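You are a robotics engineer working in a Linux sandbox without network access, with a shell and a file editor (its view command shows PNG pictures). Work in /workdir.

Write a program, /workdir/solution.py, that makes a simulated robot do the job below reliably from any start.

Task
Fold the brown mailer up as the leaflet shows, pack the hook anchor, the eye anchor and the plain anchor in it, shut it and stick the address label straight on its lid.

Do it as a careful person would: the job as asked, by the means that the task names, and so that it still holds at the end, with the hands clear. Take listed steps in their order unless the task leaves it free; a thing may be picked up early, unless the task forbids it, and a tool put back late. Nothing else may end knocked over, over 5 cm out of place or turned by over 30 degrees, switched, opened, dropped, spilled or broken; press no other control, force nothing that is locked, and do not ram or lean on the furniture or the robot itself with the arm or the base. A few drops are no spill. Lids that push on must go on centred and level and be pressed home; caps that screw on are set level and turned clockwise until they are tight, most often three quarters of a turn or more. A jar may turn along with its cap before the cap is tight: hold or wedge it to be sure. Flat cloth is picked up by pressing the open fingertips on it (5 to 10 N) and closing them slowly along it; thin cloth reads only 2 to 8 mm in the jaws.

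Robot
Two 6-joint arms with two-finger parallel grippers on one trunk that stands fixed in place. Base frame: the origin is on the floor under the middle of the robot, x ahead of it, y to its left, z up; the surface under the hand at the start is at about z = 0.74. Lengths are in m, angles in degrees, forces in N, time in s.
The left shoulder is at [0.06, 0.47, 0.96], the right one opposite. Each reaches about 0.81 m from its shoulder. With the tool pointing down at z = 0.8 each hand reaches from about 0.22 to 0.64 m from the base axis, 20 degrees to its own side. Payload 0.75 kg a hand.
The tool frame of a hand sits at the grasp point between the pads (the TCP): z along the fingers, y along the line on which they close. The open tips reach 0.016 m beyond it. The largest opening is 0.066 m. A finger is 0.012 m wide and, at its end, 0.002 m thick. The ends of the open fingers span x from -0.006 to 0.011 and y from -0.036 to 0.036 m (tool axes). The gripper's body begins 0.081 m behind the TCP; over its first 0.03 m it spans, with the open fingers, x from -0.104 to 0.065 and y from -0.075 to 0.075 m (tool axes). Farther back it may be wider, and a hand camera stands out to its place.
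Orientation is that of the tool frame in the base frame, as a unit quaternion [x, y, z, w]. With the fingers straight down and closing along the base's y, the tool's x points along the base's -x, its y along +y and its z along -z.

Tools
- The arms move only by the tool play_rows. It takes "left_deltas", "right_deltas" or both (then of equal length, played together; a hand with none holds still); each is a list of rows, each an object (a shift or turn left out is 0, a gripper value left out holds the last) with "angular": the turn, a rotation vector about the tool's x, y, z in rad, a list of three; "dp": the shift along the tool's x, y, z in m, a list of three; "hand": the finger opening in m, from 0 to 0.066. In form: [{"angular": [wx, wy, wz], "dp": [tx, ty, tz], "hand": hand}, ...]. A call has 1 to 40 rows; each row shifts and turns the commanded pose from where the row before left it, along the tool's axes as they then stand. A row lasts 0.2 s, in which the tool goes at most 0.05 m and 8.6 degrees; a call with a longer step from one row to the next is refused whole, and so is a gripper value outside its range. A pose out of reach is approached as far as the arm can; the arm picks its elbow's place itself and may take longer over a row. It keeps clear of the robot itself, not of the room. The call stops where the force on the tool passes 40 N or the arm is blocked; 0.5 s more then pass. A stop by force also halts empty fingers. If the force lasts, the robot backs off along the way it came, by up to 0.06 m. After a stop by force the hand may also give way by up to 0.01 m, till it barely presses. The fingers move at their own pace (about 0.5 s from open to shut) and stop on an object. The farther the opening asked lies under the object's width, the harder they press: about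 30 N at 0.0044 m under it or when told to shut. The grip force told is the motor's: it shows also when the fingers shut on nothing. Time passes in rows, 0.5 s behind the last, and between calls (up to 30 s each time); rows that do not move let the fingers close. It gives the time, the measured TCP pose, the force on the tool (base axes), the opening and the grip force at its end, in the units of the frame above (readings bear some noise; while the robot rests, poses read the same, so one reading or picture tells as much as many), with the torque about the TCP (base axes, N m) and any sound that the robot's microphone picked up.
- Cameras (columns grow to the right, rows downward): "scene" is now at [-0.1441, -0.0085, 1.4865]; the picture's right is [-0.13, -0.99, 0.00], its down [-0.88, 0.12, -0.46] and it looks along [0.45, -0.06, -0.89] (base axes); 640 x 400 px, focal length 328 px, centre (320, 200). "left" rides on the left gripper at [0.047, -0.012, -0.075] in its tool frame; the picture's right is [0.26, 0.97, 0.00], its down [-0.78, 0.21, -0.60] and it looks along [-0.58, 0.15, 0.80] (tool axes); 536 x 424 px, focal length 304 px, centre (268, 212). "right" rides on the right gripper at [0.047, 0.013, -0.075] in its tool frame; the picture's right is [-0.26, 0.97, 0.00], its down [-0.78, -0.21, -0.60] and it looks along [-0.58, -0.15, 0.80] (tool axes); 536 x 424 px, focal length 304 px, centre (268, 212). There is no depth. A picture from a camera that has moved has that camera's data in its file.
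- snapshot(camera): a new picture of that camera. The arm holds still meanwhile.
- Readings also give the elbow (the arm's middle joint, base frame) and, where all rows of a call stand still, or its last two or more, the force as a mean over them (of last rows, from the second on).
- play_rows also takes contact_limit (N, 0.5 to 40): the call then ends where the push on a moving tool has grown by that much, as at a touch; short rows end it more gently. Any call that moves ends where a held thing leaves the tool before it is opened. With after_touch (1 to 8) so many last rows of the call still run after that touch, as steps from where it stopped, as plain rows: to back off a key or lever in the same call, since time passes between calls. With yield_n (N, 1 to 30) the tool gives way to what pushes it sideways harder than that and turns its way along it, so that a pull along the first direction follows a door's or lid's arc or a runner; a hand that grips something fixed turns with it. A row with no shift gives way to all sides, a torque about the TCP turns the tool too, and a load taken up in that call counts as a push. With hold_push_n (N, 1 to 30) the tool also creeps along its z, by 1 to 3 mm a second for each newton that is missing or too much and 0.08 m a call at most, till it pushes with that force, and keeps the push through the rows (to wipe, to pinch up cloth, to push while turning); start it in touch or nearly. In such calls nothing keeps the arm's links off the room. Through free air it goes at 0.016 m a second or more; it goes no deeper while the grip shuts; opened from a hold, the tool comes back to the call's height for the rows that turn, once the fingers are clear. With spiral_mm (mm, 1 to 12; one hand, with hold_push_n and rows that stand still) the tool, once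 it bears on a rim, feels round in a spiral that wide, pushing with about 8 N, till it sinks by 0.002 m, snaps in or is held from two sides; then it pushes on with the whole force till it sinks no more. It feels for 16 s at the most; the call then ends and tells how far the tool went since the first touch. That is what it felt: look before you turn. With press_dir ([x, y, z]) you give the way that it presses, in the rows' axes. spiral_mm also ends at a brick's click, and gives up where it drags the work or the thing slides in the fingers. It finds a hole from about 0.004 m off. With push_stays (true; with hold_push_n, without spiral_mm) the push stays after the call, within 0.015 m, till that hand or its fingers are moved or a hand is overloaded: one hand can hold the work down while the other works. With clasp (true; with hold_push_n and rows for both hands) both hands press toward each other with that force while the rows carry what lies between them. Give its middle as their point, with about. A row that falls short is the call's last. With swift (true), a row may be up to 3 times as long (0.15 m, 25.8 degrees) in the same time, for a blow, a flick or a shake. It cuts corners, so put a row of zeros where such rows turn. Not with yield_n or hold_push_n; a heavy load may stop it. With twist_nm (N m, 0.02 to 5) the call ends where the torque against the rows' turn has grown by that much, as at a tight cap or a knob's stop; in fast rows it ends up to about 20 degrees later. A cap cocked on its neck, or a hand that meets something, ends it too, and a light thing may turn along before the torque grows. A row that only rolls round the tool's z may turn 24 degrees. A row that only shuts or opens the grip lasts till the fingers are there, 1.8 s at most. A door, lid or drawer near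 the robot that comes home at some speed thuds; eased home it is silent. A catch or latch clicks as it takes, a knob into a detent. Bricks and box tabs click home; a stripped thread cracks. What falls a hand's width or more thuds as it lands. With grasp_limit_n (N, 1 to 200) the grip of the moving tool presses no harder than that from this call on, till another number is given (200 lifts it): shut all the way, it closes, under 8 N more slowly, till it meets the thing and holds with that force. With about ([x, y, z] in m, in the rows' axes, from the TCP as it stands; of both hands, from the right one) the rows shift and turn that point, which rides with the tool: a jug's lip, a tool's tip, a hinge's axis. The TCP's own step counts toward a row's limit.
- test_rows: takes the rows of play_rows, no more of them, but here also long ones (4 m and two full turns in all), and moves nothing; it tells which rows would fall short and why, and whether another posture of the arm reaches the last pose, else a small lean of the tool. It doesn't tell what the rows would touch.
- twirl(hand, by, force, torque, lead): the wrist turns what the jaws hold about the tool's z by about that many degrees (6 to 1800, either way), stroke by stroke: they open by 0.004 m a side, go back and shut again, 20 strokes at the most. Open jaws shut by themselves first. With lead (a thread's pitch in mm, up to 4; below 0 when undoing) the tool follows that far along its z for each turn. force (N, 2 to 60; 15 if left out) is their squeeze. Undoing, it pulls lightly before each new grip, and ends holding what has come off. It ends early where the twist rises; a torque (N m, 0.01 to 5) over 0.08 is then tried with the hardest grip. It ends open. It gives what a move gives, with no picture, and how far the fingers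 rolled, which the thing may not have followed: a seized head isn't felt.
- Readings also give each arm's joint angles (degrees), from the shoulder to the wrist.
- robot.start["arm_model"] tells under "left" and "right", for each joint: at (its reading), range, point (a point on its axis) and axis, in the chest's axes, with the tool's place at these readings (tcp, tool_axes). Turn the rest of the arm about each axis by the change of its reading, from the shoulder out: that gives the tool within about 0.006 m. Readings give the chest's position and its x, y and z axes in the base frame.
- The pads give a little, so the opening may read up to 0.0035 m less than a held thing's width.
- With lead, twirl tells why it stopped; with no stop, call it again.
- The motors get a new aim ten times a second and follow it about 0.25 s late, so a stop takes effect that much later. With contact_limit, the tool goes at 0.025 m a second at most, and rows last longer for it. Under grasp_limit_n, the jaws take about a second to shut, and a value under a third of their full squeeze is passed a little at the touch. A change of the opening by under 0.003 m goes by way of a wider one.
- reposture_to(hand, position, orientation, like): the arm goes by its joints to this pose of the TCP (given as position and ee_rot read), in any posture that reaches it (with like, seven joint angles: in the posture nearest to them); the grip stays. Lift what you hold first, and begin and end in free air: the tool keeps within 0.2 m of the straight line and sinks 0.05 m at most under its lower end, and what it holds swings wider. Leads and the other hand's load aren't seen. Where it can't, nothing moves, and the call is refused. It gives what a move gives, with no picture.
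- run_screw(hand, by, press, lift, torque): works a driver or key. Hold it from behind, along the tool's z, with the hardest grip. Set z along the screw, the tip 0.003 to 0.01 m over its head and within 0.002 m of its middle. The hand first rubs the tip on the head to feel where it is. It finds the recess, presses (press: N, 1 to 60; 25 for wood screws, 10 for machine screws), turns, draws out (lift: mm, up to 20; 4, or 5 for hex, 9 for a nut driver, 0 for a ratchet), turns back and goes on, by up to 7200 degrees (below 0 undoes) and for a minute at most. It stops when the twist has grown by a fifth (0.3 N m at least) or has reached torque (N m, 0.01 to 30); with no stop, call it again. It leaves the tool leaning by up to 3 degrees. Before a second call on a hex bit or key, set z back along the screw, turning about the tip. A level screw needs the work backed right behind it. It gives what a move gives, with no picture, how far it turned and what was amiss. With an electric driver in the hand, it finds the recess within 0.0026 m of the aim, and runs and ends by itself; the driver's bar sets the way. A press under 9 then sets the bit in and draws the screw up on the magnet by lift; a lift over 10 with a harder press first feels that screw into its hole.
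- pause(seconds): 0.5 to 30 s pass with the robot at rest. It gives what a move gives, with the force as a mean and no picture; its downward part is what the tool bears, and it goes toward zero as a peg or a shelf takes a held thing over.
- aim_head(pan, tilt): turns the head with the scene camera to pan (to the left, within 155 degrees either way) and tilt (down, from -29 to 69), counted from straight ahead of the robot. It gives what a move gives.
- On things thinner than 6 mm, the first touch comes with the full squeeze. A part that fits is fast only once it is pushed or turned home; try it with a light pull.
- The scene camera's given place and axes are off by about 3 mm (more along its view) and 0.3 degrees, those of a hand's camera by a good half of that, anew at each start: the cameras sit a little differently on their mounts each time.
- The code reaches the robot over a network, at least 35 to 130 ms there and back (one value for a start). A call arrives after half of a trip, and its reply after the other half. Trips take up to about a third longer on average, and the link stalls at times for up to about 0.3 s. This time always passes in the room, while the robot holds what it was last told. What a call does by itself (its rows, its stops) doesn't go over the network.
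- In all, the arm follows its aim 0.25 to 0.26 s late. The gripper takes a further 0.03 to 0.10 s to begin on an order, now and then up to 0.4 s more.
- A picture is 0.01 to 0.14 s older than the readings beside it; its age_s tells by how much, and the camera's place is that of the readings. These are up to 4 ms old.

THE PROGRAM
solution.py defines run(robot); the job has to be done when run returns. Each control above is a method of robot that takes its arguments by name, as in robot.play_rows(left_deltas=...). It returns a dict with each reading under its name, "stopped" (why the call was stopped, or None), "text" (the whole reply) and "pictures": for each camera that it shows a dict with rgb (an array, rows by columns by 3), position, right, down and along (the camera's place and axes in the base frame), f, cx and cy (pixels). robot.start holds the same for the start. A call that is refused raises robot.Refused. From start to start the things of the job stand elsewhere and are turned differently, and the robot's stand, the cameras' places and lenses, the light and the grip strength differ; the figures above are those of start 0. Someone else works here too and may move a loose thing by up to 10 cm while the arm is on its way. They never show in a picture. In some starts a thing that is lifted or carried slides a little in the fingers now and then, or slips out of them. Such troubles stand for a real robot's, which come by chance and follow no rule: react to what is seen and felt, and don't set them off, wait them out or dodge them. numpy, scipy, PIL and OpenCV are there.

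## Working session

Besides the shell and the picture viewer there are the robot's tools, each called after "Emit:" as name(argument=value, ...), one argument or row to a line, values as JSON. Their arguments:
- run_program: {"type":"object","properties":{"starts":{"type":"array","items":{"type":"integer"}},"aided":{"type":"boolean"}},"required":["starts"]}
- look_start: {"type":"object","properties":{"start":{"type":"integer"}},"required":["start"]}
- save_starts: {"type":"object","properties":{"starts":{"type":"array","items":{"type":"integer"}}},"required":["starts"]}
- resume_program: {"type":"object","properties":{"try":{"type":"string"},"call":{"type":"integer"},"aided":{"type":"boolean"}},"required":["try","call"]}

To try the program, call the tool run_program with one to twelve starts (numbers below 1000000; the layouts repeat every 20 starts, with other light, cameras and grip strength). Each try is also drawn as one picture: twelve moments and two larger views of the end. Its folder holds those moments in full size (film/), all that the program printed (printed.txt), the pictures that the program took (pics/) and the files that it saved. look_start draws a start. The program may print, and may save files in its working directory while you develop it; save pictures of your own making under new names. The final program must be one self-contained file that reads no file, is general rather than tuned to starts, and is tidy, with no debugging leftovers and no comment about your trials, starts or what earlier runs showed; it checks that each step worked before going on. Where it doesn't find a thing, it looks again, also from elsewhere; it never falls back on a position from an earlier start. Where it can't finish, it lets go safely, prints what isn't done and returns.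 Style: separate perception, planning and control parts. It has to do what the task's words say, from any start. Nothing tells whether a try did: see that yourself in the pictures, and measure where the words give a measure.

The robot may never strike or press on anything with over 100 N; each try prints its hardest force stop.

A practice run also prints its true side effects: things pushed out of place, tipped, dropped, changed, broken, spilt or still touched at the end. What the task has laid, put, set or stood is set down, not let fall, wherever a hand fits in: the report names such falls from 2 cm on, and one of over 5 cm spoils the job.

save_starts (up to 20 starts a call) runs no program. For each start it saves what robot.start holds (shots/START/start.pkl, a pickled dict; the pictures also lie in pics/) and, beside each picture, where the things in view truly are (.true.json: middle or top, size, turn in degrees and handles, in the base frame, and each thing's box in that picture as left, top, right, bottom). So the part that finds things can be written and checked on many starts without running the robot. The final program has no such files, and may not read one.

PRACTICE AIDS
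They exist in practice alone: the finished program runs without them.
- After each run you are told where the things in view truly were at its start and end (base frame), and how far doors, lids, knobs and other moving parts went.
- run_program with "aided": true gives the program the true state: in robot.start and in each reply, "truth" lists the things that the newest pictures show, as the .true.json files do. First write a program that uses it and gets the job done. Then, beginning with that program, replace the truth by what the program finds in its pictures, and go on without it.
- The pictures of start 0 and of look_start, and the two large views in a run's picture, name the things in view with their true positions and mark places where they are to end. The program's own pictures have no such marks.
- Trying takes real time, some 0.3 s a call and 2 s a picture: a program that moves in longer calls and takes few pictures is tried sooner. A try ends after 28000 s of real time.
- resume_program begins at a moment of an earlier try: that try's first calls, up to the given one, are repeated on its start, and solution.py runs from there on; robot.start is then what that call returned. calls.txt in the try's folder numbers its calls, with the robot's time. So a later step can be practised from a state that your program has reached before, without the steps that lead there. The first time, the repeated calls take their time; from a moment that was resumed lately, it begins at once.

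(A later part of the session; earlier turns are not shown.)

```bash
cd /workdir; cat src/c_control.py src/z_dev.py
```

```text
# ======================================================================================
# Control
# ======================================================================================

class Failed(Exception):
    """A step of the job could not be done."""


JOINT_LAG = vec(0.40, 0.60, 0.58, 0.25, 0.2, 0.4)       # degrees lost to friction
JOINT_STIFFNESS = vec(48, 265, 240, 10.4, 37, 10.4)     # N m per radian


class Arm:
    """What is known of one arm; makes the rows that bring it to true poses."""

    def __init__(self, side, reading):
        self.side, self.name = side, HAND[side]
        self.offsets = np.zeros(6)      # true joint angles less the read ones
        self.bias = np.zeros(6)         # commanded lead that makes up for sag
        self.update(reading)
        self.gap = min(self.width, OPEN)
        self.resync()

    def update(self, reading):
        name = self.name
        self.read = Pose(1000 * vec(*reading[name + '_position']),
                         Rotation.from_quat(reading[name + '_ee_rot']).as_matrix())
        self.width = 1000 * reading[name + '_width']
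        self.felt = vec(*reading[name + '_ft_force'])
        q = np.delete(reading[name + '_joint angles'], 2)
        J = jacobian(self.side, q) * np.pi / 180
        self.q = q + np.linalg.pinv(J) @ (self.read(TIP) - forward(self.side, q).p)

    def resync(self):
        """After a stop, the arm has sagged from the pose that it took as its command."""
        self.command = forward(self.side, self.q + self.bias) @ Pose(-TIP, np.eye(3))
        self.goal, self.q_goal = self.pose, self.q
        self.slack, self.force = np.zeros(6), np.zeros(3)

    def calibrate(self, offsets):
        self.offsets = offsets
        self.goal = forward(self.side, self.q_goal + offsets)

    @property
    def pose(self):
        return forward(self.side, self.q + self.offsets)

    def row_to(self, goal, gap, force):
        q = inverse(self.side, goal, self.q_goal)
        if not allowed(q):
            raise Failed(f'a pose is out of the {self.name} arm\'s reach')
        q = q - self.offsets
        self.slack = np.clip(self.slack + (q - self.q_goal) / 0.08, -1, 1)
        if force.any() and np.allclose(q, self.q_goal):
            self.slack *= 0.3
        push = np.degrees(jacobian(self.side, q).T @ force / 1000 / JOINT_STIFFNESS)
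        command = (forward(self.side, q + JOINT_LAG * self.slack + self.bias + push)
                   @ Pose(-TIP, np.eye(3)))
        step = self.command.inv @ command
        shift, spin = at_most(step.p, 49), at_most(rotvec(step.R), np.radians(8.5))
        self.command = self.command @ Pose(shift, from_rotvec(spin))
        self.goal, self.q_goal, self.gap, self.force = goal, q, gap, force
        return {'dp': (shift / 1000).tolist(), 'angular': spin.tolist(), 'hand': float(np.clip(gap / 1000, 0, 0.066))}

    def learn(self):
        """Leads the joints by what they still lack, and takes up their friction that way."""
        if not self.force.any():
            lack = self.q_goal - self.q
            self.bias = np.clip(self.bias + 0.7 * np.clip(lack, -2, 2), -4, 4)
            self.slack = np.where(np.abs(lack) > 0.2 * JOINT_LAG, np.sign(lack), self.slack)


class Arms:
    """Moves the hands along way points given in a frame of choice."""

    SPEED, TURN_RATE, FORCE_RATE, MOST_ROWS, ASTRAY = 35.0, 6.5, 6.0, 40, 25.0

    def __init__(self, robot):
        self.robot = robot
        self.arm = {side: Arm(side, robot.start) for side in HAND}
        self.frame = WORLD
        self.clicks = 0

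    def at(self, side):
        """Where the fingertips are, by the readings."""
        return self.frame.inv @ self.arm[side].pose

    def goal(self, side):
        return self.frame.inv @ self.arm[side].goal

    def take(self, reply):
        for arm in self.arm.values():
            arm.update(reply)
        self.clicks += reply['text'].count('click')
        return reply

    def wait(self, seconds):
        self.take(self.robot.pause(seconds=seconds))

    def spelled_out(self, side, ways, count):
        """`count` way points with nothing left out, in the base frame."""
        arm, frame = self.arm[side], self.frame
        path = [Way(*arm.goal, arm.gap, None, arm.force)]
        for way in (list(ways) + [Way()] * count)[:count]:
            last = path[-1]
            path.append(Way(last.p if way.p is None else frame(way.p),
                            last.R if way.R is None else frame.R @ way.R,
                            last.gap if way.gap is None else way.gap, way.speed or self.SPEED,
                            last.force if way.force is None else frame.R @ way.force))
        return path[1:]

    def rows(self, legs):
        """The rows that bring each hand to its next way point, all in the same time."""
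        starts, count = {}, 1
        for side, way in legs.items():
            arm = self.arm[side]
            spin = rotvec(arm.goal.R.T @ way.R)
            starts[side] = arm.goal, spin, arm.gap, arm.force
            count = max(count, np.linalg.norm(way.p - arm.goal.p) / way.speed,
                        np.degrees(np.linalg.norm(spin)) / self.TURN_RATE,
                        np.linalg.norm(way.force - arm.force) / self.FORCE_RATE)
        rows = []
        for share in steps(0, 1, 1 / (count - 1e-6)):
            rows.append({})
            for side, (pose, spin, gap, force) in starts.items():
                way = legs[side]
                goal = Pose(pose.p + share * (way.p - pose.p), pose.R @ from_rotvec(share * spin))
                rows[-1][side] = self.arm[side].row_to(goal, gap + share * (way.gap - gap),
                                                       force + share * (way.force - force))
        return rows

    def send(self, legs, **options):
        """Plays the legs. Gives None, or why they were stopped and in which leg."""
        before = {side: copy(arm) for side, arm in self.arm.items()}
        try:
            rows = [(index, row) for index, leg in enumerate(legs) for row in self.rows(leg)]
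        except Failed:
            self.arm = before
            raise
        for first in range(0, len(rows), self.MOST_ROWS):
            batch = rows[first:first + self.MOST_ROWS]
            deltas = {HAND[side] + '_deltas': [row[side] for _, row in batch] for side in legs[0]}
            reply = self.take(self.robot.play_rows(**deltas, **options))
            if reply['stopped']:
                number = re.search(r'row (\d+)', reply['stopped'])
                index, row = batch[min(int(number[1]) if number else 1, len(batch)) - 1]
                for side, arm in self.arm.items():
                    arm.resync()
                    arm.gap = 1000 * row[side]['hand'] if side in row else arm.gap
                return reply['stopped'], index
        for arm in self.arm.values():
            if np.linalg.norm(arm.pose.p - arm.goal.p) > self.ASTRAY:
                arm.resync()
                return 'astray', len(legs)
        return None

    def play(self, paths, learn=False, carrying=False, **options):
        """Plays way points for one or both hands together. Tells whether all were played.

        Card that slides out from between the fingers stops a call; that is played on."""
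        count = max(map(len, paths.values()))
        pressing = [side for side, arm in self.arm.items() if arm.force.any()]
        full = {side: self.spelled_out(side, paths.get(side, ()), count)
                for side in {*paths, *pressing}}
        sides, first = list(paths), 0
        for _ in range(8):
            stop = self.send([{side: full[side][i] for side in sides} for i in range(first, count)],
                             **options)
            if stop is None:
                for side in paths if learn else ():
                    self.arm[side].learn()
                return True
            if carrying or 'left the tool' not in stop[0]:
                break
            sides, first = list(full), first + stop[1]
        return False

    def move(self, side, *ways, **options):
        return self.play({side: ways}, **options)

    def reposture(self, side, q):
        """Goes by the joints to these true joint angles."""
        arm = self.arm[side]
        tcp = forward(side, q - arm.offsets) @ Pose(-TIP, np.eye(3))
        self.take(self.robot.reposture_to(
            hand=arm.name, position=(tcp.p / 1000).tolist(),
            orientation=Rotation.from_matrix(tcp.R).as_quat().tolist(),
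            like=np.insert(q - arm.offsets, 2, 0).tolist()))
        arm.bias[3:] = 0
        arm.resync()
        arm.command = tcp

    def turn_over(self, side, q):
        """Goes to these joint angles at once, or in two swings if one would be too wide."""
        try:
            self.reposture(side, q)
        except self.robot.Refused:
            halfway = (self.arm[side].q + q) / 2
            halfway[4] = np.copysign(max(abs(halfway[4]), 15), halfway[4])
            self.reposture(side, halfway)
            self.reposture(side, q)

    def can_go(self, side, *poses, wrist=None):
        """Whether a hand can go straight through poses, ending with this bend of the wrist."""
        arm = self.arm[side]
        q = follow(side, arm.q_goal + arm.offsets, [arm.goal] + [self.frame @ pose for pose in poses])
        return q is not None and wrist in (None, np.sign(q[4]))


# ---------------------------------------------------------------- development harness
import pickle, glob, sys, time, traceback
np.set_printoptions(precision=1,suppress=True,linewidth=200)
SH={'front wall':('F','front'),'back wall':('B','back'),'lid':('Lid','lid'),'tuck flap':('T','flap'),'left front ear':('lfe',('ear',-1,1)),'right front ear':('rfe',('ear',-1,-1)),'left back ear':('lbe',('ear',1,1)),'right back ear':('rbe',('ear',1,-1)),'left outer wall':('Lo',('outer',1)),'right outer wall':('Ro',('outer',-1)),'left wall top':('Lt',('top',1)),'right wall top':('Rt',('top',-1)),'left inner wall':('Li',('inner',1)),'right inner wall':('Ri',('inner',-1)),'left lid wing':('lw',('wing',1)),'right lid wing':('rw',('wing',-1))}
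class Spy:
    def __init__(s,robot,n=0):
        s.r=robot; s.start=robot.start; s.n=n; s.Refused=robot.Refused; s.T={}; s.seen=set(); s.note(robot.start); s.last=robot.start
    def note(s,r):
        if 'truth' in r:
            s.seen={t['name'] for t in r['truth']}
            for t in r['truth']: s.T[t['name']]=t
    def __getattr__(s,k):
        f=getattr(s.r,k)
        def g(**a):
            try: r=f(**a)
            except s.Refused as e: print('  !! refused',k,str(e)[:300]); raise
            s.n+=1; s.note(r); s.pic=r['pictures'][a['camera']] if k=='snapshot' else None; s.last=r if 'clock' in r else s.last
            x=[l for l in r['text'].split('\n') if any(w in l for w in('short','sound','click','thud','heard'))]
            if r['stopped'] or x: print('  !!',s.n,(r['stopped'] or '')[:130],[l[:150] for l in x if l not in (r['stopped'] or '')])
            return r
        return g
    def box(s):
        t=s.T['brown mailer']; return on_table(1000*t['centre'][0],1000*t['centre'][1],t['yaw']+90)
CLASSES={c.__name__:c for c in (Arm,Arms,Eyes,Hands,Belief,Job,Pose,Block)}
def pack(x):
    if isinstance(x,(Pose,Block)): return {'@nt':type(x).__name__,'v':[pack(v) for v in x]}
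    if isinstance(x,dict): return {k:pack(v) for k,v in x.items()}
    if isinstance(x,list): return [pack(v) for v in x]
    if isinstance(x,(Arm,Belief)): return {'@ob':type(x).__name__,'v':pack(x.__dict__)}
    return x
def unpack(x):
    if isinstance(x,dict) and '@nt' in x: return CLASSES[x['@nt']](*map(unpack,x['v']))
    if isinstance(x,dict) and '@ob' in x: o=object.__new__(CLASSES[x['@ob']]); o.__dict__=unpack(x['v']); return o
    if isinstance(x,dict): return {k:unpack(v) for k,v in x.items()}
    if isinstance(x,list): return [unpack(v) for v in x]
    return x
def plain(o): return pack({k:v for k,v in o.__dict__.items() if not isinstance(v,(Spy,Arms,Eyes,Hands,Belief))})
def save(job,index):
    s=job.arms.robot
    pickle.dump(dict(arms=plain(job.arms),eyes=plain(job.eyes),job=plain(job),belief=pack(job.belief.__dict__),T=s.T,index=index),open(f'st{s.n}.pkl','wb'))
def load(robot,run_,n):
    d=pickle.load(open(glob.glob(f'/workdir/runs/{run_}*/st{n}.pkl')[0],'rb')); job=Job(Spy(robot,n)); job.arms.robot.T={**d['T'],**job.arms.robot.T}
    for k,o in (('arms',job.arms),('eyes',job.eyes),('job',job),('belief',job.belief)): o.__dict__.update(unpack(d[k]))
    return job,d['index']
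def report(B,s,before=None):
    o=''
    if 'brown mailer' in s.seen:
        t=s.box(); e=t.inv@B.place; o+=f' err({e.p[0]:.1f},{e.p[1]:.1f},{e.p[2]:.1f},{e.yaw:.1f}) at({t.p[0]:.0f},{t.p[1]:.0f},{wrap(t.yaw):.0f})'
        if s.T['brown mailer']['tilt']: o+=f" TILT{s.T['brown mailer']['tilt']}"
    for k,(v,key) in SH.items():
        if 'brown mailer '+k in s.seen:
            t=s.T['brown mailer '+k]['now']; b=B.angles[key]
            if abs(t-b)>3 or (before is not None and before[key]>3.9): o+=f" {v}{b:.0f}/{t:.0f}"+('?' if B.doubts[key]>5 else '')
    return o
def squeeze(p): return {**p,'rgb':cv2.imencode('.png',np.asarray(p['rgb']))[1]}
LAST={}
_track=track
def track(*a,**k):
    LAST['fit']=f=_track(*a,**k); return f
def logged(name):
    f=getattr(Belief,name)
    def g(self,view,*a):
        s=LAST['spy']; before=dict(self.doubts); state=pack(dict(self.__dict__)); t=time.process_time(); LAST['depth']=LAST.get('depth',0)+1
        state=pickle.loads(pickle.dumps(state))
        try: ok=f(self,view,*a)
        finally: LAST['depth']-=1
        if not LAST['depth']:
            fit=LAST['fit']; who='search' if name=='search' else CAMERAS[a[0]]
            pickle.dump(dict(pic=squeeze(s.pic),belief=state,args=pack(list(a)),T=s.T,seen=s.seen,kind=name),open(f'v{s.n}.pkl','wb'))
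            print(f"{s.n} {who} {'ok' if ok else 'NO'} {fit.score:.2f}/{fit.pieces}"+report(self,s,before)+(f' {time.process_time()-t:.0f}s' if name=='search' else ''))
        return ok
    setattr(Belief,name,g)
logged('see'); logged('search')
_play=Hands.play
def play(self,part,*plans,**k):
    try: _play(self,part,*plans,**k)
    finally:
        if part in LOGPARTS:
            A=self.arms; fr=sys._getframe(1); names=[]
            while fr and fr.f_code.co_name not in('attempt','counted'): names.append(f'{fr.f_code.co_name}:{fr.f_lineno}'); fr=fr.f_back
            o=f'{A.robot.n}   {part} {names[-1] if names else ""}'
            for p in plans:
                side=p.side; x=A.at(side).p; e=x-A.goal(side).p; F=A.frame.R.T@A.arm[side].felt
                o+=f" {HAND[side][0]}({x[0]:.0f},{x[1]:.0f},{x[2]:.0f}) e({e[0]:.1f},{e[1]:.1f},{e[2]:.1f}) F({F[0]:.0f},{F[1]:.0f},{F[2]:.0f}) w{A.arm[side].width:.1f}"
            if part!='hover' or max(np.linalg.norm(A.at(p.side).p-A.goal(p.side).p) for p in plans)>6: print(o)
Hands.play=play; LOGPARTS=('work','near','hover')
def spy_on(name,truth):
    f=globals()[name]
    def g(view,*a,**k):
        r=f(view,*a,**k); s=LAST['spy']; score,pose=r if name=='find_anchor' else (0,r)
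        if name!='find_feeder' or a:
            pickle.dump(dict(pic=squeeze(s.pic),pose=pack(view.pose),args=pack([tuple(x)[:1] if isinstance(x,Anchor) else x for x in a]),T=s.T,kind=name),open(f'f{s.n}.pkl','wb'))
        t=truth(s,a); o=''
        if pose is not None and t is not None: e=t.inv@pose; o=f'err({e.p[0]:.1f},{e.p[1]:.1f},{e.p[2]:.1f},{e.yaw:.1f})'
        if name!='find_feeder' or a or pose is None or (t is not None and np.linalg.norm(e.p)>8): print(f'{s.n} {name} {score:.2f}',None if pose is None else pose.p.round(),o)
        return r
    globals()[name]=g
def t_anchor(s,a):
    if a[0].name+' anchor' not in s.seen: return None
    t=s.T[a[0].name+' anchor']; d=vec(cos(t['yaw']),sin(t['yaw']),0); return Pose(1000*vec(*t['centre'])+(33-a[0].length/2)*d,turn(Z,t['yaw']))
def t_label(s,a):
    if 'address label' not in s.seen: return None
    t=s.T['address label']; return Pose(1000*vec(*t['centre']),turn(Z,t['yaw']+90))
spy_on('find_anchor',t_anchor); spy_on('find_feeder',t_label); spy_on('find_label',t_label)
def run(robot):
    job,first=load(robot,*RESUME) if RESUME else (Job(Spy(robot)),0)
    s=LAST['spy']=job.arms.robot; steps_=job.steps(); summary=[]
    for index in range(first,len(steps_)):
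        name,step=steps_[index]
        if UNTIL and UNTIL in name: break
        save(job,index); print(f'## {s.n} {name} t={s.last["clock"]:.0f}'); count=[0]
        def counted(): count[0]+=1; step()
        try: ok=job.attempt(name,counted)
        except Exception: traceback.print_exc(file=sys.stdout); ok=False
        if count[0]!=1 or not ok: summary.append(f'{name} x{count[0]}'+('' if ok else ' FAILED'))
        if not ok: break
    else: index+=1
    save(job,index)
    try: job.hands.park()
    except Exception as e: print(e)
    print('\n'*3+' '*2200); print('END',s.n,f'step {index}/{len(steps_)} t={s.last["clock"]:.0f}',summary)
```

```bash
cd /workdir; cat src/c_plan.py
```

```text
# ======================================================================================
# Planning: the hands' manoeuvres
# ======================================================================================

# A way point of the fingertips' midpoint; what is left out stays as it was. Speed is in
# mm a row, and force is what the tips are to exert there.
Way = namedtuple('Way', 'p R gap speed force', defaults=(None,) * 5)

# A manoeuvre of one hand, with the sign of its wrist's bend: the ways to where it looks,
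# from there close to the work, of the work itself and away from it.
Plan = namedtuple('Plan', 'side wrist hover near work leave', defaults=((),) * 3)

OPEN = 66.0
LET_UP = Way(force=0 * Z)


def still(rows):
    return [Way()] * rows


def outward(side, tilt, roll, azimuth=0):
    """A hand that leans out to its own side, or by the azimuth toward the robot."""
    away = cos(azimuth) * side * V - sin(azimuth) * U
    return turn(np.cross(Z, away), tilt) @ turn(Z, side * roll) @ tool(Z, side * U)


def astride(side, tilt, pitch=0):
    """A hand that closes across a side wall, with its housing away from the lid."""
    return turn(V, pitch) @ tool(lean(side * V, tilt), -V)


def plan_park(side):
    """Out of the scene camera's view, in the base frame."""
    return Plan(side, 1, [Way(vec(330, side * 420, 1000), tool(Z, V), OPEN)])


def plan_views(side):
    """Looks at the flat blank from three ways, by which the arm's joints are gauged."""
    views = (((-10, 130, 110), (0, 0.25, 1), V), ((10, 120, 70), (0.25, 0.7, 1), side * U),
             ((60, 140, 70), (0, 0.5, 1), V))
    flip = vec(1, side, 1)
    return [Plan(side, 1, [Way(flip * p, tool(flip * back, closing), OPEN)]) for p, back, closing in views]


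def plan_hold(side, u, v, tilt, closing=-V):
    """Holds the card down with the shut fingertips."""
    R = tool(lean(side * V, tilt), closing)
    return Plan(side, 1, [Way(vec(u, v, 95), R, OPEN)], [Way(vec(u, v, 70), gap=0), Way(vec(u, v, 20))],
                [Way(vec(u, v, 5), speed=5), Way(force=-18 * Z)],
                [LET_UP, Way(vec(u, v, 95), speed=20)])


def plan_side_hold(side):
    """The other hand holds the base down while a side is worked on."""
    return plan_hold(-side, -13, -side * 35, 20)


def plan_nip(side, u, edge, angle, closing):
    """Bends up a flat edge: one fingertip stands on the card, the other presses on its rim."""
    out, heel, start = side * V, vec(u, side * (edge - 63), CARD), -2.6

    def way(tilt, span, height=0, **more):
        R = turn(np.cross(out, Z), tilt)
        return Way(heel + R @ out * span / 2 + height * Z, R @ tool(lean(-U, 10), closing), **more)

    return Plan(
        side, 1, [way(start, OPEN, 70, gap=OPEN), way(start, OPEN, 18)], [way(start, OPEN, 8)],
        [way(start, OPEN, 1, speed=3), Way(force=-15 * Z), way(start, 63, gap=54), *still(3),
         *[way(tilt, 62.5) for tilt in steps(start, angle, 3)], *still(20)],
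        [Way(gap=OPEN), Way(), LET_UP, way(angle, 72, 22, speed=8), way(angle / 2, 62, 75)])


def plan_ear_nip(end):
    return plan_nip(RIGHT, 80 * end, 148, 28, V)


def plan_side_nip(side):
    return plan_nip(side, -6, INNER_END, 38, -V)


# A wall's angle, its ear's, and the slant of the hand on the ear, while the wall is raised.
WALL_STATIONS = {
    FRONT: [(15, 45, 15), (30, 44, 25), (50, 32, 35), (70, 20, 45), (90, -4, 55), (110, -20, 55),
            (130, -28, 55), (156, -28, 55)],
    BACK: [(20, 42, 35), (35, 30, 35), (50, 18, 35), (70, 5, 35), (90, 0, 35), (110, -5, 35),
           (130, -15, 35), (140, -20, 35), (155, -28, 35)]}


def ear_grip(end, wall, ear, slant):
    place = folded(('ear', end, RIGHT), {WALLS[end]: wall, ('ear', end, RIGHT): ear})
    return place @ Pose(vec(80 * end, -118, CARD / 2), tool(end * sin(slant) * U - cos(slant) * V, Z))


def plan_ear_scoop(end):
    """Slips a finger under a wall's bent-up right ear, lifts the ear and pinches it."""
    first, gap = WALL_STATIONS[end][0], 36
    R = ear_grip(end, first[0] + (5 if end == BACK else 0), 45, first[2]).R

    def way(angle, radius, height=0, **more):
        finger = turn(-U, angle) @ vec(0, -radius, height) + vec(80 * end, -EAR_V, CARD / 2)
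        return Way(finger + R[:, 1] * gap / 2, R, **more)

    return Plan(
        RIGHT, -end, [way(0, 65, 90, gap=gap), way(0, 65, 14)], [way(0, 65, 5)],
        [way(0, 64, 2, speed=3), way(0, 48, 2, speed=3),
         *[way(angle, radius, -1.5, speed=6) for angle, radius in ((15, 45), (30, 38), (45, 24))],
         Way(ear_grip(end, 0, 48, 0).p, gap=4, speed=4), Way(*ear_grip(end, *first), 0, 4), *still(2)])


def plan_wall(end):
    """Swings a wall by its pinched ear so far over that it springs back to upright."""
    slant = WALL_STATIONS[end][-1][2]
    ways = [Way(*ear_grip(end, *station), speed=4) for station in WALL_STATIONS[end]]
    back = [Way(*ear_grip(end, wall, ear, slant), speed=6) for wall, ear in ((130, -20), (110, -10), (90, 0))]
    return Plan(RIGHT, -end, [ways[0]._replace(gap=0)], ways[1:3], ways[3:],
                back + [Way(gap=30), Way(), Way(back[-1].p - 50 * back[-1].R[:, 2], speed=10)])


def plan_ear(end, side):
    """Sweeps an ear into the box with the shut fingers, far enough for it to stay across."""
    angles = (-15, 30, 60, 90, 125, 150)
    table = {FRONT: ((5, 0, -5, -10, -10, -10), (40, 40, 40, 38, 35, 35), (24, 13, 6, 5, 6, 6)),
             BACK: ((0, 0, 10, 10, 20, 25), (45, 45, 45, 45, 50, 50), (22, 11, 7, 5, 3, 4))}[end]

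    def way(angle, speed):
        azimuth, tilt, behind = (np.interp(angle, angles, row) for row in table)
        swung = turn(Z, side * end * angle) @ vec(end * behind, side * 44, 16)
        return Way(vec(end * WALL_U, side * EAR_V, 0) + swung, outward(side, tilt, -60, azimuth),
                   speed=speed)

    start, out = way(-18, 9), side * V
    back = [way(angle, 15) for angle in (125, 100, 75, 60)]
    return Plan(
        side, -1, [Way(start.p + 30 * out + 80 * Z, start.R, OPEN), Way(start.p + 30 * out + 25 * Z)],
        [Way(start.p + 12 * out + 8 * Z, gap=0), Way(start.p)],
        [way(angle, 9) for angle in (0, 15, 30, 45, 60, 75, 90, 108, 125, 138, 150)],
        back + [Way(back[-1].p + 35 * out + 40 * Z), Way(vec(0, side * 190, 90))])


GRIP_U = -8             # where along a side wall it is handled


def finger_way(side, v, z, R, gap, speed=None, inner=False):
    """The way that puts the outer, or the inner, fingertip at a place across a side."""
    return Way(vec(GRIP_U, side * v, z) + (-1 if inner else 1) * side * R[:, 1] * gap / 2, R, gap, speed)


def plan_side_scoop(side):
    """Slips a finger under a side's bent-up end and stands the whole side up."""
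    R = astride(side, 33)

    def way(angle, radius, speed):
        return finger_way(side, SIDE_V + radius * cos(angle) + 1.5 * sin(angle),
                          1.5 + radius * sin(angle) - 1.5 * cos(angle), R, OPEN, speed)

    return Plan(
        side, -1, [finger_way(side, 230, z, R, OPEN) for z in (70, 25)],
        [finger_way(side, 228, 4, R, OPEN, 10)],
        [finger_way(side, 208, 4, R, OPEN, 4), way(8, 108, 6), way(15, 108, 6),
         *[way(angle, 106, 10) for angle in (25, 35, 45, 55, 65, 75, 83, 90)], *still(20)],
        [way(75, 106, 15), way(60, 106, 15), way(45, 106, 15), way(42, 135, 15)])


def plan_side_roll(side):
    """Rolls a side over the ears and down inside, and pinches its tabs home."""
    def way(v, z, tilt, gap, speed=6):
        R = outward(side, tilt, np.interp(v, (110, 205), (-90, -72)))
        return finger_way(side, v, z, R, gap, speed, inner=True)

    path = ((83, 98, 25, 52), (68, 88, 25, 52), (58, 76, 25, 54), (50, 62, 25, 57), (51, 45, 21, 54),
            (55, 28, 16, 50), (62, 19, 12, 43), (76, 22, 8, 28), (89, 30, 5, 12))
    return Plan(
        side, 1, [way(190, 140, 15, OPEN, 20), way(200, 110, 20, OPEN, 20)],
        [way(215, 100, 22, 52, 20), way(205, 60, 22, 52, 20)],
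        [*[way(101 + 120 * cos(a), 120 * sin(a) - 18, 25, 52, 10) for a in (42, 55, 65, 78, 90)],
         *[way(*station) for station in path],
         Way(vec(GRIP_U, side * 95, 30), astride(side, 5), 0), *still(2), Way(force=-8 * Z),
         Way(R=astride(side, 0)), Way(R=astride(side, -7)), Way()],
        [Way(gap=14, force=0 * Z), Way(R=astride(side, 0), gap=26),
         Way(vec(GRIP_U, side * 95, 90), speed=15)])


def plan_seat(side):
    """Presses a rolled side wall down on its top."""
    return Plan(side, 1, [Way(vec(GRIP_U, side * 95, 90), astride(side, 8), OPEN)],
                [Way(vec(GRIP_U, side * 92, 70), astride(side, 5), 3), Way()],
                [Way(vec(GRIP_U, side * 91, 61), speed=4), Way(force=-26 * Z), Way()],
                [LET_UP, Way(vec(GRIP_U, side * 95, 110))])


def plan_carry(side, path):
    """Pinches a rolled side wall and slides the mailer through poses in its own frame."""
    grip = Pose(vec(GRIP_U, side * 95, 34), astride(side, 0))
    return Plan(side, 1, [Way(grip.p + 56 * Z, grip.R, OPEN)],
                [Way(grip.p + 36 * Z, gap=26), Way(grip.p, speed=15)],
                [Way(gap=0), *still(2), *[Way(*pose @ grip, speed=12) for pose in path], Way()],
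                [Way(gap=26), Way(), Way(path[-1](grip.p + 56 * Z), speed=15)])


def plan_drag(side, path, facing=None):
    """Presses on the card and slides the mailer through poses in its own frame. A blank that
    is still flat may lie any way; `facing` is then the robot's heading in that frame."""
    press = (facing @ Pose(vec(0, side * 80, CARD), tool(lean(side * V, 20), V)) if facing
             else Pose(vec(-12, side * 135, CARD), astride(side, 0)))
    points = [pose(press.p) for pose in [WORLD, *path]]
    ways = [Way(b, speed=8, force=-7 * Z + 3.5 * at_most(b - a, 1)) for a, b in zip(points, points[1:])]
    return Plan(side, 1, [Way(press.p + 90 * Z, press.R, OPEN)],
                [Way(press.p + 60 * Z, gap=0), Way(press.p + 12 * Z)],
                [Way(press.p, speed=4), Way(force=-7 * Z), *ways, Way(), Way(force=-7 * Z)],
                [LET_UP, Way(points[-1] + 90 * Z, speed=20)])


def plan_pick(R, height):
    """Grips an anchor, in its own frame, whose axis lies at this height."""
    grip, back = vec(0, 0, max(height - 6, 3.5)), -R[:, 2]
    return Plan(RIGHT, 1, [Way(vec(25, 0, 100) + 30 * R[:, 0], R, OPEN)],
                [Way(grip + 35 * back, gap=36), Way(grip + 14 * back, speed=10)],
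                [Way(grip, speed=4), Way(gap=0), *still(2)],
                [Way(grip + 20 * Z, speed=8), Way(grip + 80 * Z)])


# Where each anchor's middle is laid (toward the lid, and toward its head), and how far the
# hand leans from the lid for it.
BERTHS = {'hook': (29, 8, 26), 'eye': (-12, 8, 2), 'plain': (8, -25, 15)}


def plan_put(anchor, closing, head):
    """Lays an anchor in the box, with its head toward the side `head`."""
    u, v, tilt = BERTHS[anchor.name]
    R, p = tool(lean(-U, tilt), closing), vec(u, head * (v + GRIP - anchor.length / 2), 7)
    back = -R[:, 2]
    return Plan(RIGHT, 1, [Way(vec(-25, -260, 90), R), Way(vec(-25, -170, 90)), Way(p + 85 * back),
                           Way(p + 30 * back, speed=15)],
                [Way(p + 10 * back, speed=8)], [Way(p, speed=3), Way()],
                [Way(gap=24), Way(), Way(p + 40 * back, speed=10), Way(p + 95 * back),
                 Way(vec(-25, -170, 100)), Way(vec(-25, -260, 110))])


def lid_angles(tilt, wings=0, flap=0):
    """Crease angles with the lid tilted from upright toward shut."""
    back = np.interp(tilt, (-6, 5), (84, 90))
    return {'back': back, 'lid': tilt + 90 - back, 'flap': flap,
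            ('wing', LEFT): wings, ('wing', RIGHT): wings}


def backed(pose, distance):
    return pose.p - distance * pose.R[:, 2]


def plan_wing_bend(side, tilt):
    """Pinches a wing of the lid and bends it in; the two hands take turns at going far."""
    def grip(angle):
        return folded(('wing', side), lid_angles(tilt, angle)) @ Pose(
            vec(LID_U + 72, side * (WING_V + 28), CARD / 2), tool(cos(25) * U + sin(25) * side * V, -side * Z))

    angles = {LEFT: (20, 45, 50, 50, 50, 50, 85, 116, 116, 85, 58),
              RIGHT: (20, 50, 85, 116, 116, 85, 58, 58, 58, 58, 58)}[side]
    start = grip(0)
    return Plan(side, 1, [Way(backed(start, 60) + 20 * side * V, start.R, OPEN)],
                [Way(backed(start, 40), gap=40), Way(start.p, speed=15)],
                [Way(gap=0), *still(2), Way(force=-6 * Z), *[Way(*grip(a), speed=5) for a in angles]],
                [Way(gap=30, force=0 * Z), Way(), Way(backed(grip(58), 50), speed=15),
                 Way(vec(20, side * 200, 220), outward(side, 30, 0))])


def plan_flap(tilt):
    """Pinches the tuck flap and bends it, but no more than leaves it the spring that holds
    the lid shut."""
    def grip(angle):
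        return folded('flap', lid_angles(tilt, 0, angle)) @ Pose(
            vec(FLAP_U + 24, -40, CARD / 2), tool(cos(25) * U - sin(25) * V, Z))

    start = grip(0)
    return Plan(RIGHT, 1, [Way(vec(40, -130, 240), start.R, OPEN), Way(backed(start, 42))],
                [Way(start.p, gap=40, speed=15)],
                [Way(gap=0), *still(2), Way(force=-7 * Z),
                 *[Way(*grip(a), speed=5) for a in steps(0, 108, 15)], *still(20)],
                [*[Way(*grip(a), speed=8) for a in (90, 75, 58)], Way(gap=30, force=0 * Z), Way(),
                 Way(backed(grip(58), 45), speed=15), Way(backed(grip(58), 45) - 150 * V)])


def plan_wing_squeeze(side, tilt):
    """Squeezes a bent wing flat against the lid, so that it springs back to just past square."""
    def way(angle):
        places = fold(lid_angles(tilt, angle))
        point = places['lid'].inv(places['wing', side](vec(LID_U + 56, side * (WING_V + 34), -1)))
        gap = point[2] + np.interp(angle, (110, 150), (13, 2))
        hand = Pose(point - gap / 2 * Z, tool(cos(62) * U + sin(62) * side * V, -side * Z))
        return Way(*places['lid'] @ hand, gap, 5)

    start = way(55)
    return Plan(side, 1, [Way(vec(40, side * 180, 200), outward(side, 40, 0), OPEN),
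                          Way(backed(start, 45), start.R)],
                [Way(backed(start, 15), gap=start.gap, speed=10)],
                [*map(way, (55, 65, 80, 95, 110, 130, 150, 165)), Way(gap=4), *still(15)],
                [*map(way, (150, 130, 110, 90)), Way(backed(way(90), 40), speed=15),
                 Way(vec(20, side * 210, 200), outward(side, 30, 0))])


def plan_shut(tilt):
    """Swings the lid down with one finger behind it and one bending the flap in, then
    presses it home."""
    def hand(pitch):
        return turn(V, -pitch) @ tool(lean(-V, 18), -U)

    def cage(lid, flap, pitch, gap):
        point = folded('flap', lid_angles(lid, 0, flap))(vec(FLAP_U + 30, -10, 0))
        return Way(point - hand(pitch)[:, 1] * (gap / 2 + 1), hand(pitch), gap, 5)

    def press(lid, pitch, gap):
        point = folded('lid', lid_angles(lid))(vec(FLAP_U - 32, -10, 0))
        return Way(point + hand(pitch)[:, 1] * (gap / 2 + 1), hand(pitch), gap, 4)

    swing = ((tilt, 60, -4, 48), (5, 72, -4, 48), (15, 86, -4, 46), (25, 99, -4, 42), (35, 106, 0, 36),
             (50, 108, 10, 37), (60, 108, 18, 38), (66, 107, 22, 38), (71, 104, 24, 39))
    start, end = cage(*swing[0]), press(90, 0, 60)
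    return Plan(RIGHT, 1, [Way(vec(50, -150, 225), hand(0), 48)],
                [start._replace(p=backed(start, 20), speed=25)],
                [*[cage(*station) for station in swing], press(72, 5, 45), press(76, 0, 60),
                 press(82, 0, 60), end, Way(force=-10 * Z), Way()],
                [LET_UP, Way(end.p + 15 * Z, speed=4), Way(end.p + 50 * Z), Way(vec(-20, -190, 150))])


LID_TOP = 59.5
LABEL_SPOT = planar(0, -20)
LABEL_DIP, LABEL_AHEAD = 37, 27     # how a peeled label hangs, and its middle from the fingertips
SHOWN = vec(-14, -20, 125)          # where the fingertips hold it to be looked at


def dipping(angle):
    """A hand that points along x and down, and closes from above and below."""
    return tool(sin(angle) * Z - cos(angle) * U, -Z)


def plan_peel():
    """Pinches the label's free end, in the label's frame, and peels it up off the feeder."""
    return Plan(LEFT, -1, [Way(vec(-44, 0, 90), dipping(33), OPEN), Way(vec(-48, 0, 30))],
                [Way(vec(-43, 0, 16), gap=30, speed=10), Way(vec(-42, 0, 0), speed=8)],
                [Way(vec(-28, 0, 0), speed=5), Way(gap=0), *still(2)],
                [Way(vec(x, 0, z), speed=5) for x, z in ((-30, 12), (-36, 28), (-46, 48), (-60, 70))])


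def plan_show():
    """The left hand holds the label over the lid, and the right hand's camera looks at it."""
    return (Plan(LEFT, -1, [Way(SHOWN + vec(0, 170, 15), dipping(32)), Way(SHOWN)]),
            Plan(RIGHT, 1, [Way(vec(35, -55, 175), outward(RIGHT, 12, 0), OPEN)]))


def plan_lay(held):
    """Lays the label on the lid far end first; `held` is how it lies off in the fingers."""
    site = LABEL_SPOT @ held.inv
    R = site.R @ dipping(32)
    path = [site(vec(u, 0, z)) for u, z in ((-14, 110), (-14, 99), (-20, 88), (-24, 77), (-26, 67))]
    end = path[-1] - 4 * R[:, 1]
    return Plan(LEFT, -1, [Way(path[0] + 12 * Z, R)], [Way(path[0], speed=6)],
                [Way(p, speed=3) for p in path[1:]],
                [Way(end, gap=8), Way(), Way(end - 15 * site.R[:, 0], speed=3),
                 Way(end - 28 * site.R[:, 0] + 8 * Z, speed=3), Way(vec(-45, 60, 140)), Way(vec(-30, 200, 160))])


def dab(u, force):
    return [LET_UP, Way(LABEL_SPOT(vec(u, 0, LID_TOP + 6)), speed=10),
            Way(LABEL_SPOT(vec(u, 0, LID_TOP)), speed=4), Way(force=-force * Z), Way()]


def lifted(u):
    return [LET_UP, Way(LABEL_SPOT(vec(u, 0, LID_TOP + 7)), speed=7)]


def plan_tack():
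    """Presses the laid part of the label on, and holds it while the other hand lets go."""
    R = outward(RIGHT, 38, 0, -15)
    return Plan(RIGHT, 1, [Way(LABEL_SPOT(vec(35, -50, 120)), R, 0)],
                [Way(LABEL_SPOT(vec(25, 0, 75)), speed=15)],
                dab(25, 8) + lifted(25) + dab(2, 10), lifted(2) + [Way(LABEL_SPOT(vec(10, -20, 100)))])


def plan_smooth():
    """Presses the label on all over, from its far end."""
    work = []
    for gap in (10, 38):
        for u in steps(44, -35, 10):
            work += [Way(gap=gap), *dab(u, 11), *lifted(u)]
    return Plan(RIGHT, 1, [Way(LABEL_SPOT(vec(35, 0, 100)), astride(RIGHT, 0), 10)],
                [Way(LABEL_SPOT(vec(35, 0, 70)), speed=15)], work, [Way(vec(-20, -190, 150))])


# ======================================================================================
# Planning: where on the table the mailer is worked on
# ======================================================================================

MOUNTING_PLATE = Block(on_table(0, 0), vec(180, 700), 90)       # the robot's own
JOINT_MARGIN = vec(3, 4, 6, 7, 6, 7)


def stations(plan):
    """The fingertips' poses and gaps along a plan."""
    last, poses, gaps = Way(gap=0), [], []
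    for way in (*plan.hover, *plan.near, *plan.work, *plan.leave):
        last = Way(*(old if new is None else new for old, new in zip(last, way)))
        if way.p is not None or way.R is not None:
            poses.append(Pose(last.p, last.R))
            gaps.append(last.gap)
    return poses, gaps


def reachable(side, wrist, poses, margin=JOINT_MARGIN):
    q = postures(side, poses[0]).get(wrist)
    return allowed(q, margin) and follow(side, q, poses, margin) is not None


def within_reach(plan, frame):
    return reachable(plan.side, plan.wrist, [frame @ pose for pose in stations(plan)[0]])


def swept(plans):
    """Points that the hands pass through."""
    return np.vstack([pose(hand_points(gap)) for plan in plans for pose, gap in zip(*stations(plan))])


def card_points(angles):
    places = fold(angles)
    return np.vstack([places[name](np.linspace(a, b, 2 + int(np.linalg.norm(b - a) / 15)))
                      for name in NAMES for a, b, _ in MARKS[name]])


def clearance(points, obstacles):
    return min(obstacle.distance(points).min() for obstacle in obstacles)


def choose_site(here, wish, angles, plans, obstacles, tolerance):
    """A place near the wished one with room and reach for the plans; None if here will do."""
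    card, hands = card_points(angles), swept(plans)
    hands = hands[(hands[:, 2] < 105) & (np.linalg.norm(hands[:, :2], axis=1) > 110)]
    hands = np.vstack([np.unique(np.round(hands / 3) * 3, axis=0), 0 * Z])

    def detour(site):
        return np.sum(np.r_[(site.p - wish.p)[:2] / (30, 45), wrap(site.yaw - wish.yaw) / 10] ** 2)

    def crowding(site):
        room = min(clearance(site(card), obstacles),
                   clearance(site(hands), [*obstacles, MOUNTING_PLATE]))
        return (max(16 - room, 0) / 4) ** 2

    def fits(site):
        return all(within_reach(plan, site) for plan in plans)

    best, least = None, crowding(here) + detour(here) / 2 - tolerance if fits(here) else 30
    sites = [on_table(wish.p[0] + x, wish.p[1] + y, wish.yaw + yaw) for x in range(-48, 49, 12)
             for y in range(-72, 73, 12) for yaw in range(-20, 21, 5)]
    for site in sorted(sites, key=detour):
        if detour(site) >= least:
            break
        cost = detour(site) + crowding(site)
        if cost < least and fits(site):
            best, least = site, cost
    return best


def choose_route(start, goal, angles, obstacles):
    """Poses by which the mailer slides to the goal: straight, or by a place to turn at."""
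    card = card_points(angles)
    middle = planar(*(card.min(0) + card.max(0))[:2] * 0.3)

    def route(*via):
        poses = [pose @ middle for pose in (start, *via, goal)]
        return [pose @ middle.inv for pose in in_steps(poses, 25, 6)]

    def room(poses):
        return min(clearance(pose(card), obstacles) for pose in poses)

    enough = min(room([start, goal]) - 2, 8)
    if room(route()) >= enough:
        return route()
    pivots = [goal.p + vec(x, y, 0) for x in range(-30, 61, 30) for y in range(-90, 61, 30)]
    routes = [route(Pose(p, start.R), Pose(p, goal.R)) for p in pivots]
    return max(routes, key=lambda poses: min(room(poses), enough) - 0.1 * len(poses))


def choose_packing(anchor, place, height, mailer, angles):
    """The plans to pick an anchor from its place and to lay it in the mailer, or None."""
    card = mailer(card_points(angles))
    card = card[card[:, 2] > TABLE + 30]
    inward = np.sign(place.R[:, 1] @ (shoulder(RIGHT) - place.p)) * V
    options = []
    for tilt, closing, turned in product((0, 12, 24), (V, -V), (-U, U)):
        R = tool(lean(inward, tilt), closing)
        pick = plan_pick(R, height)
        put = plan_put(anchor, turned, np.sign(V @ tool(Z, turned) @ R.T @ U))
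        hand, entry = place(swept([pick])), mailer @ stations(put)[0][0]
        room = min(cdist(hand, card).min(), MOUNTING_PLATE.distance(hand).min() + 15)
        spin = np.degrees(np.linalg.norm(rotvec((place.R @ R).T @ entry.R)))
        poses = [place @ pose for pose in stations(pick)[0]] + [mailer @ pose for pose in stations(put)[0]]
        if reachable(RIGHT, 1, poses):
            options.append((max(35 - room, 0) + tilt / 3 + spin / 30, len(options), (pick, put)))
    return min(options)[2] if options else None
```

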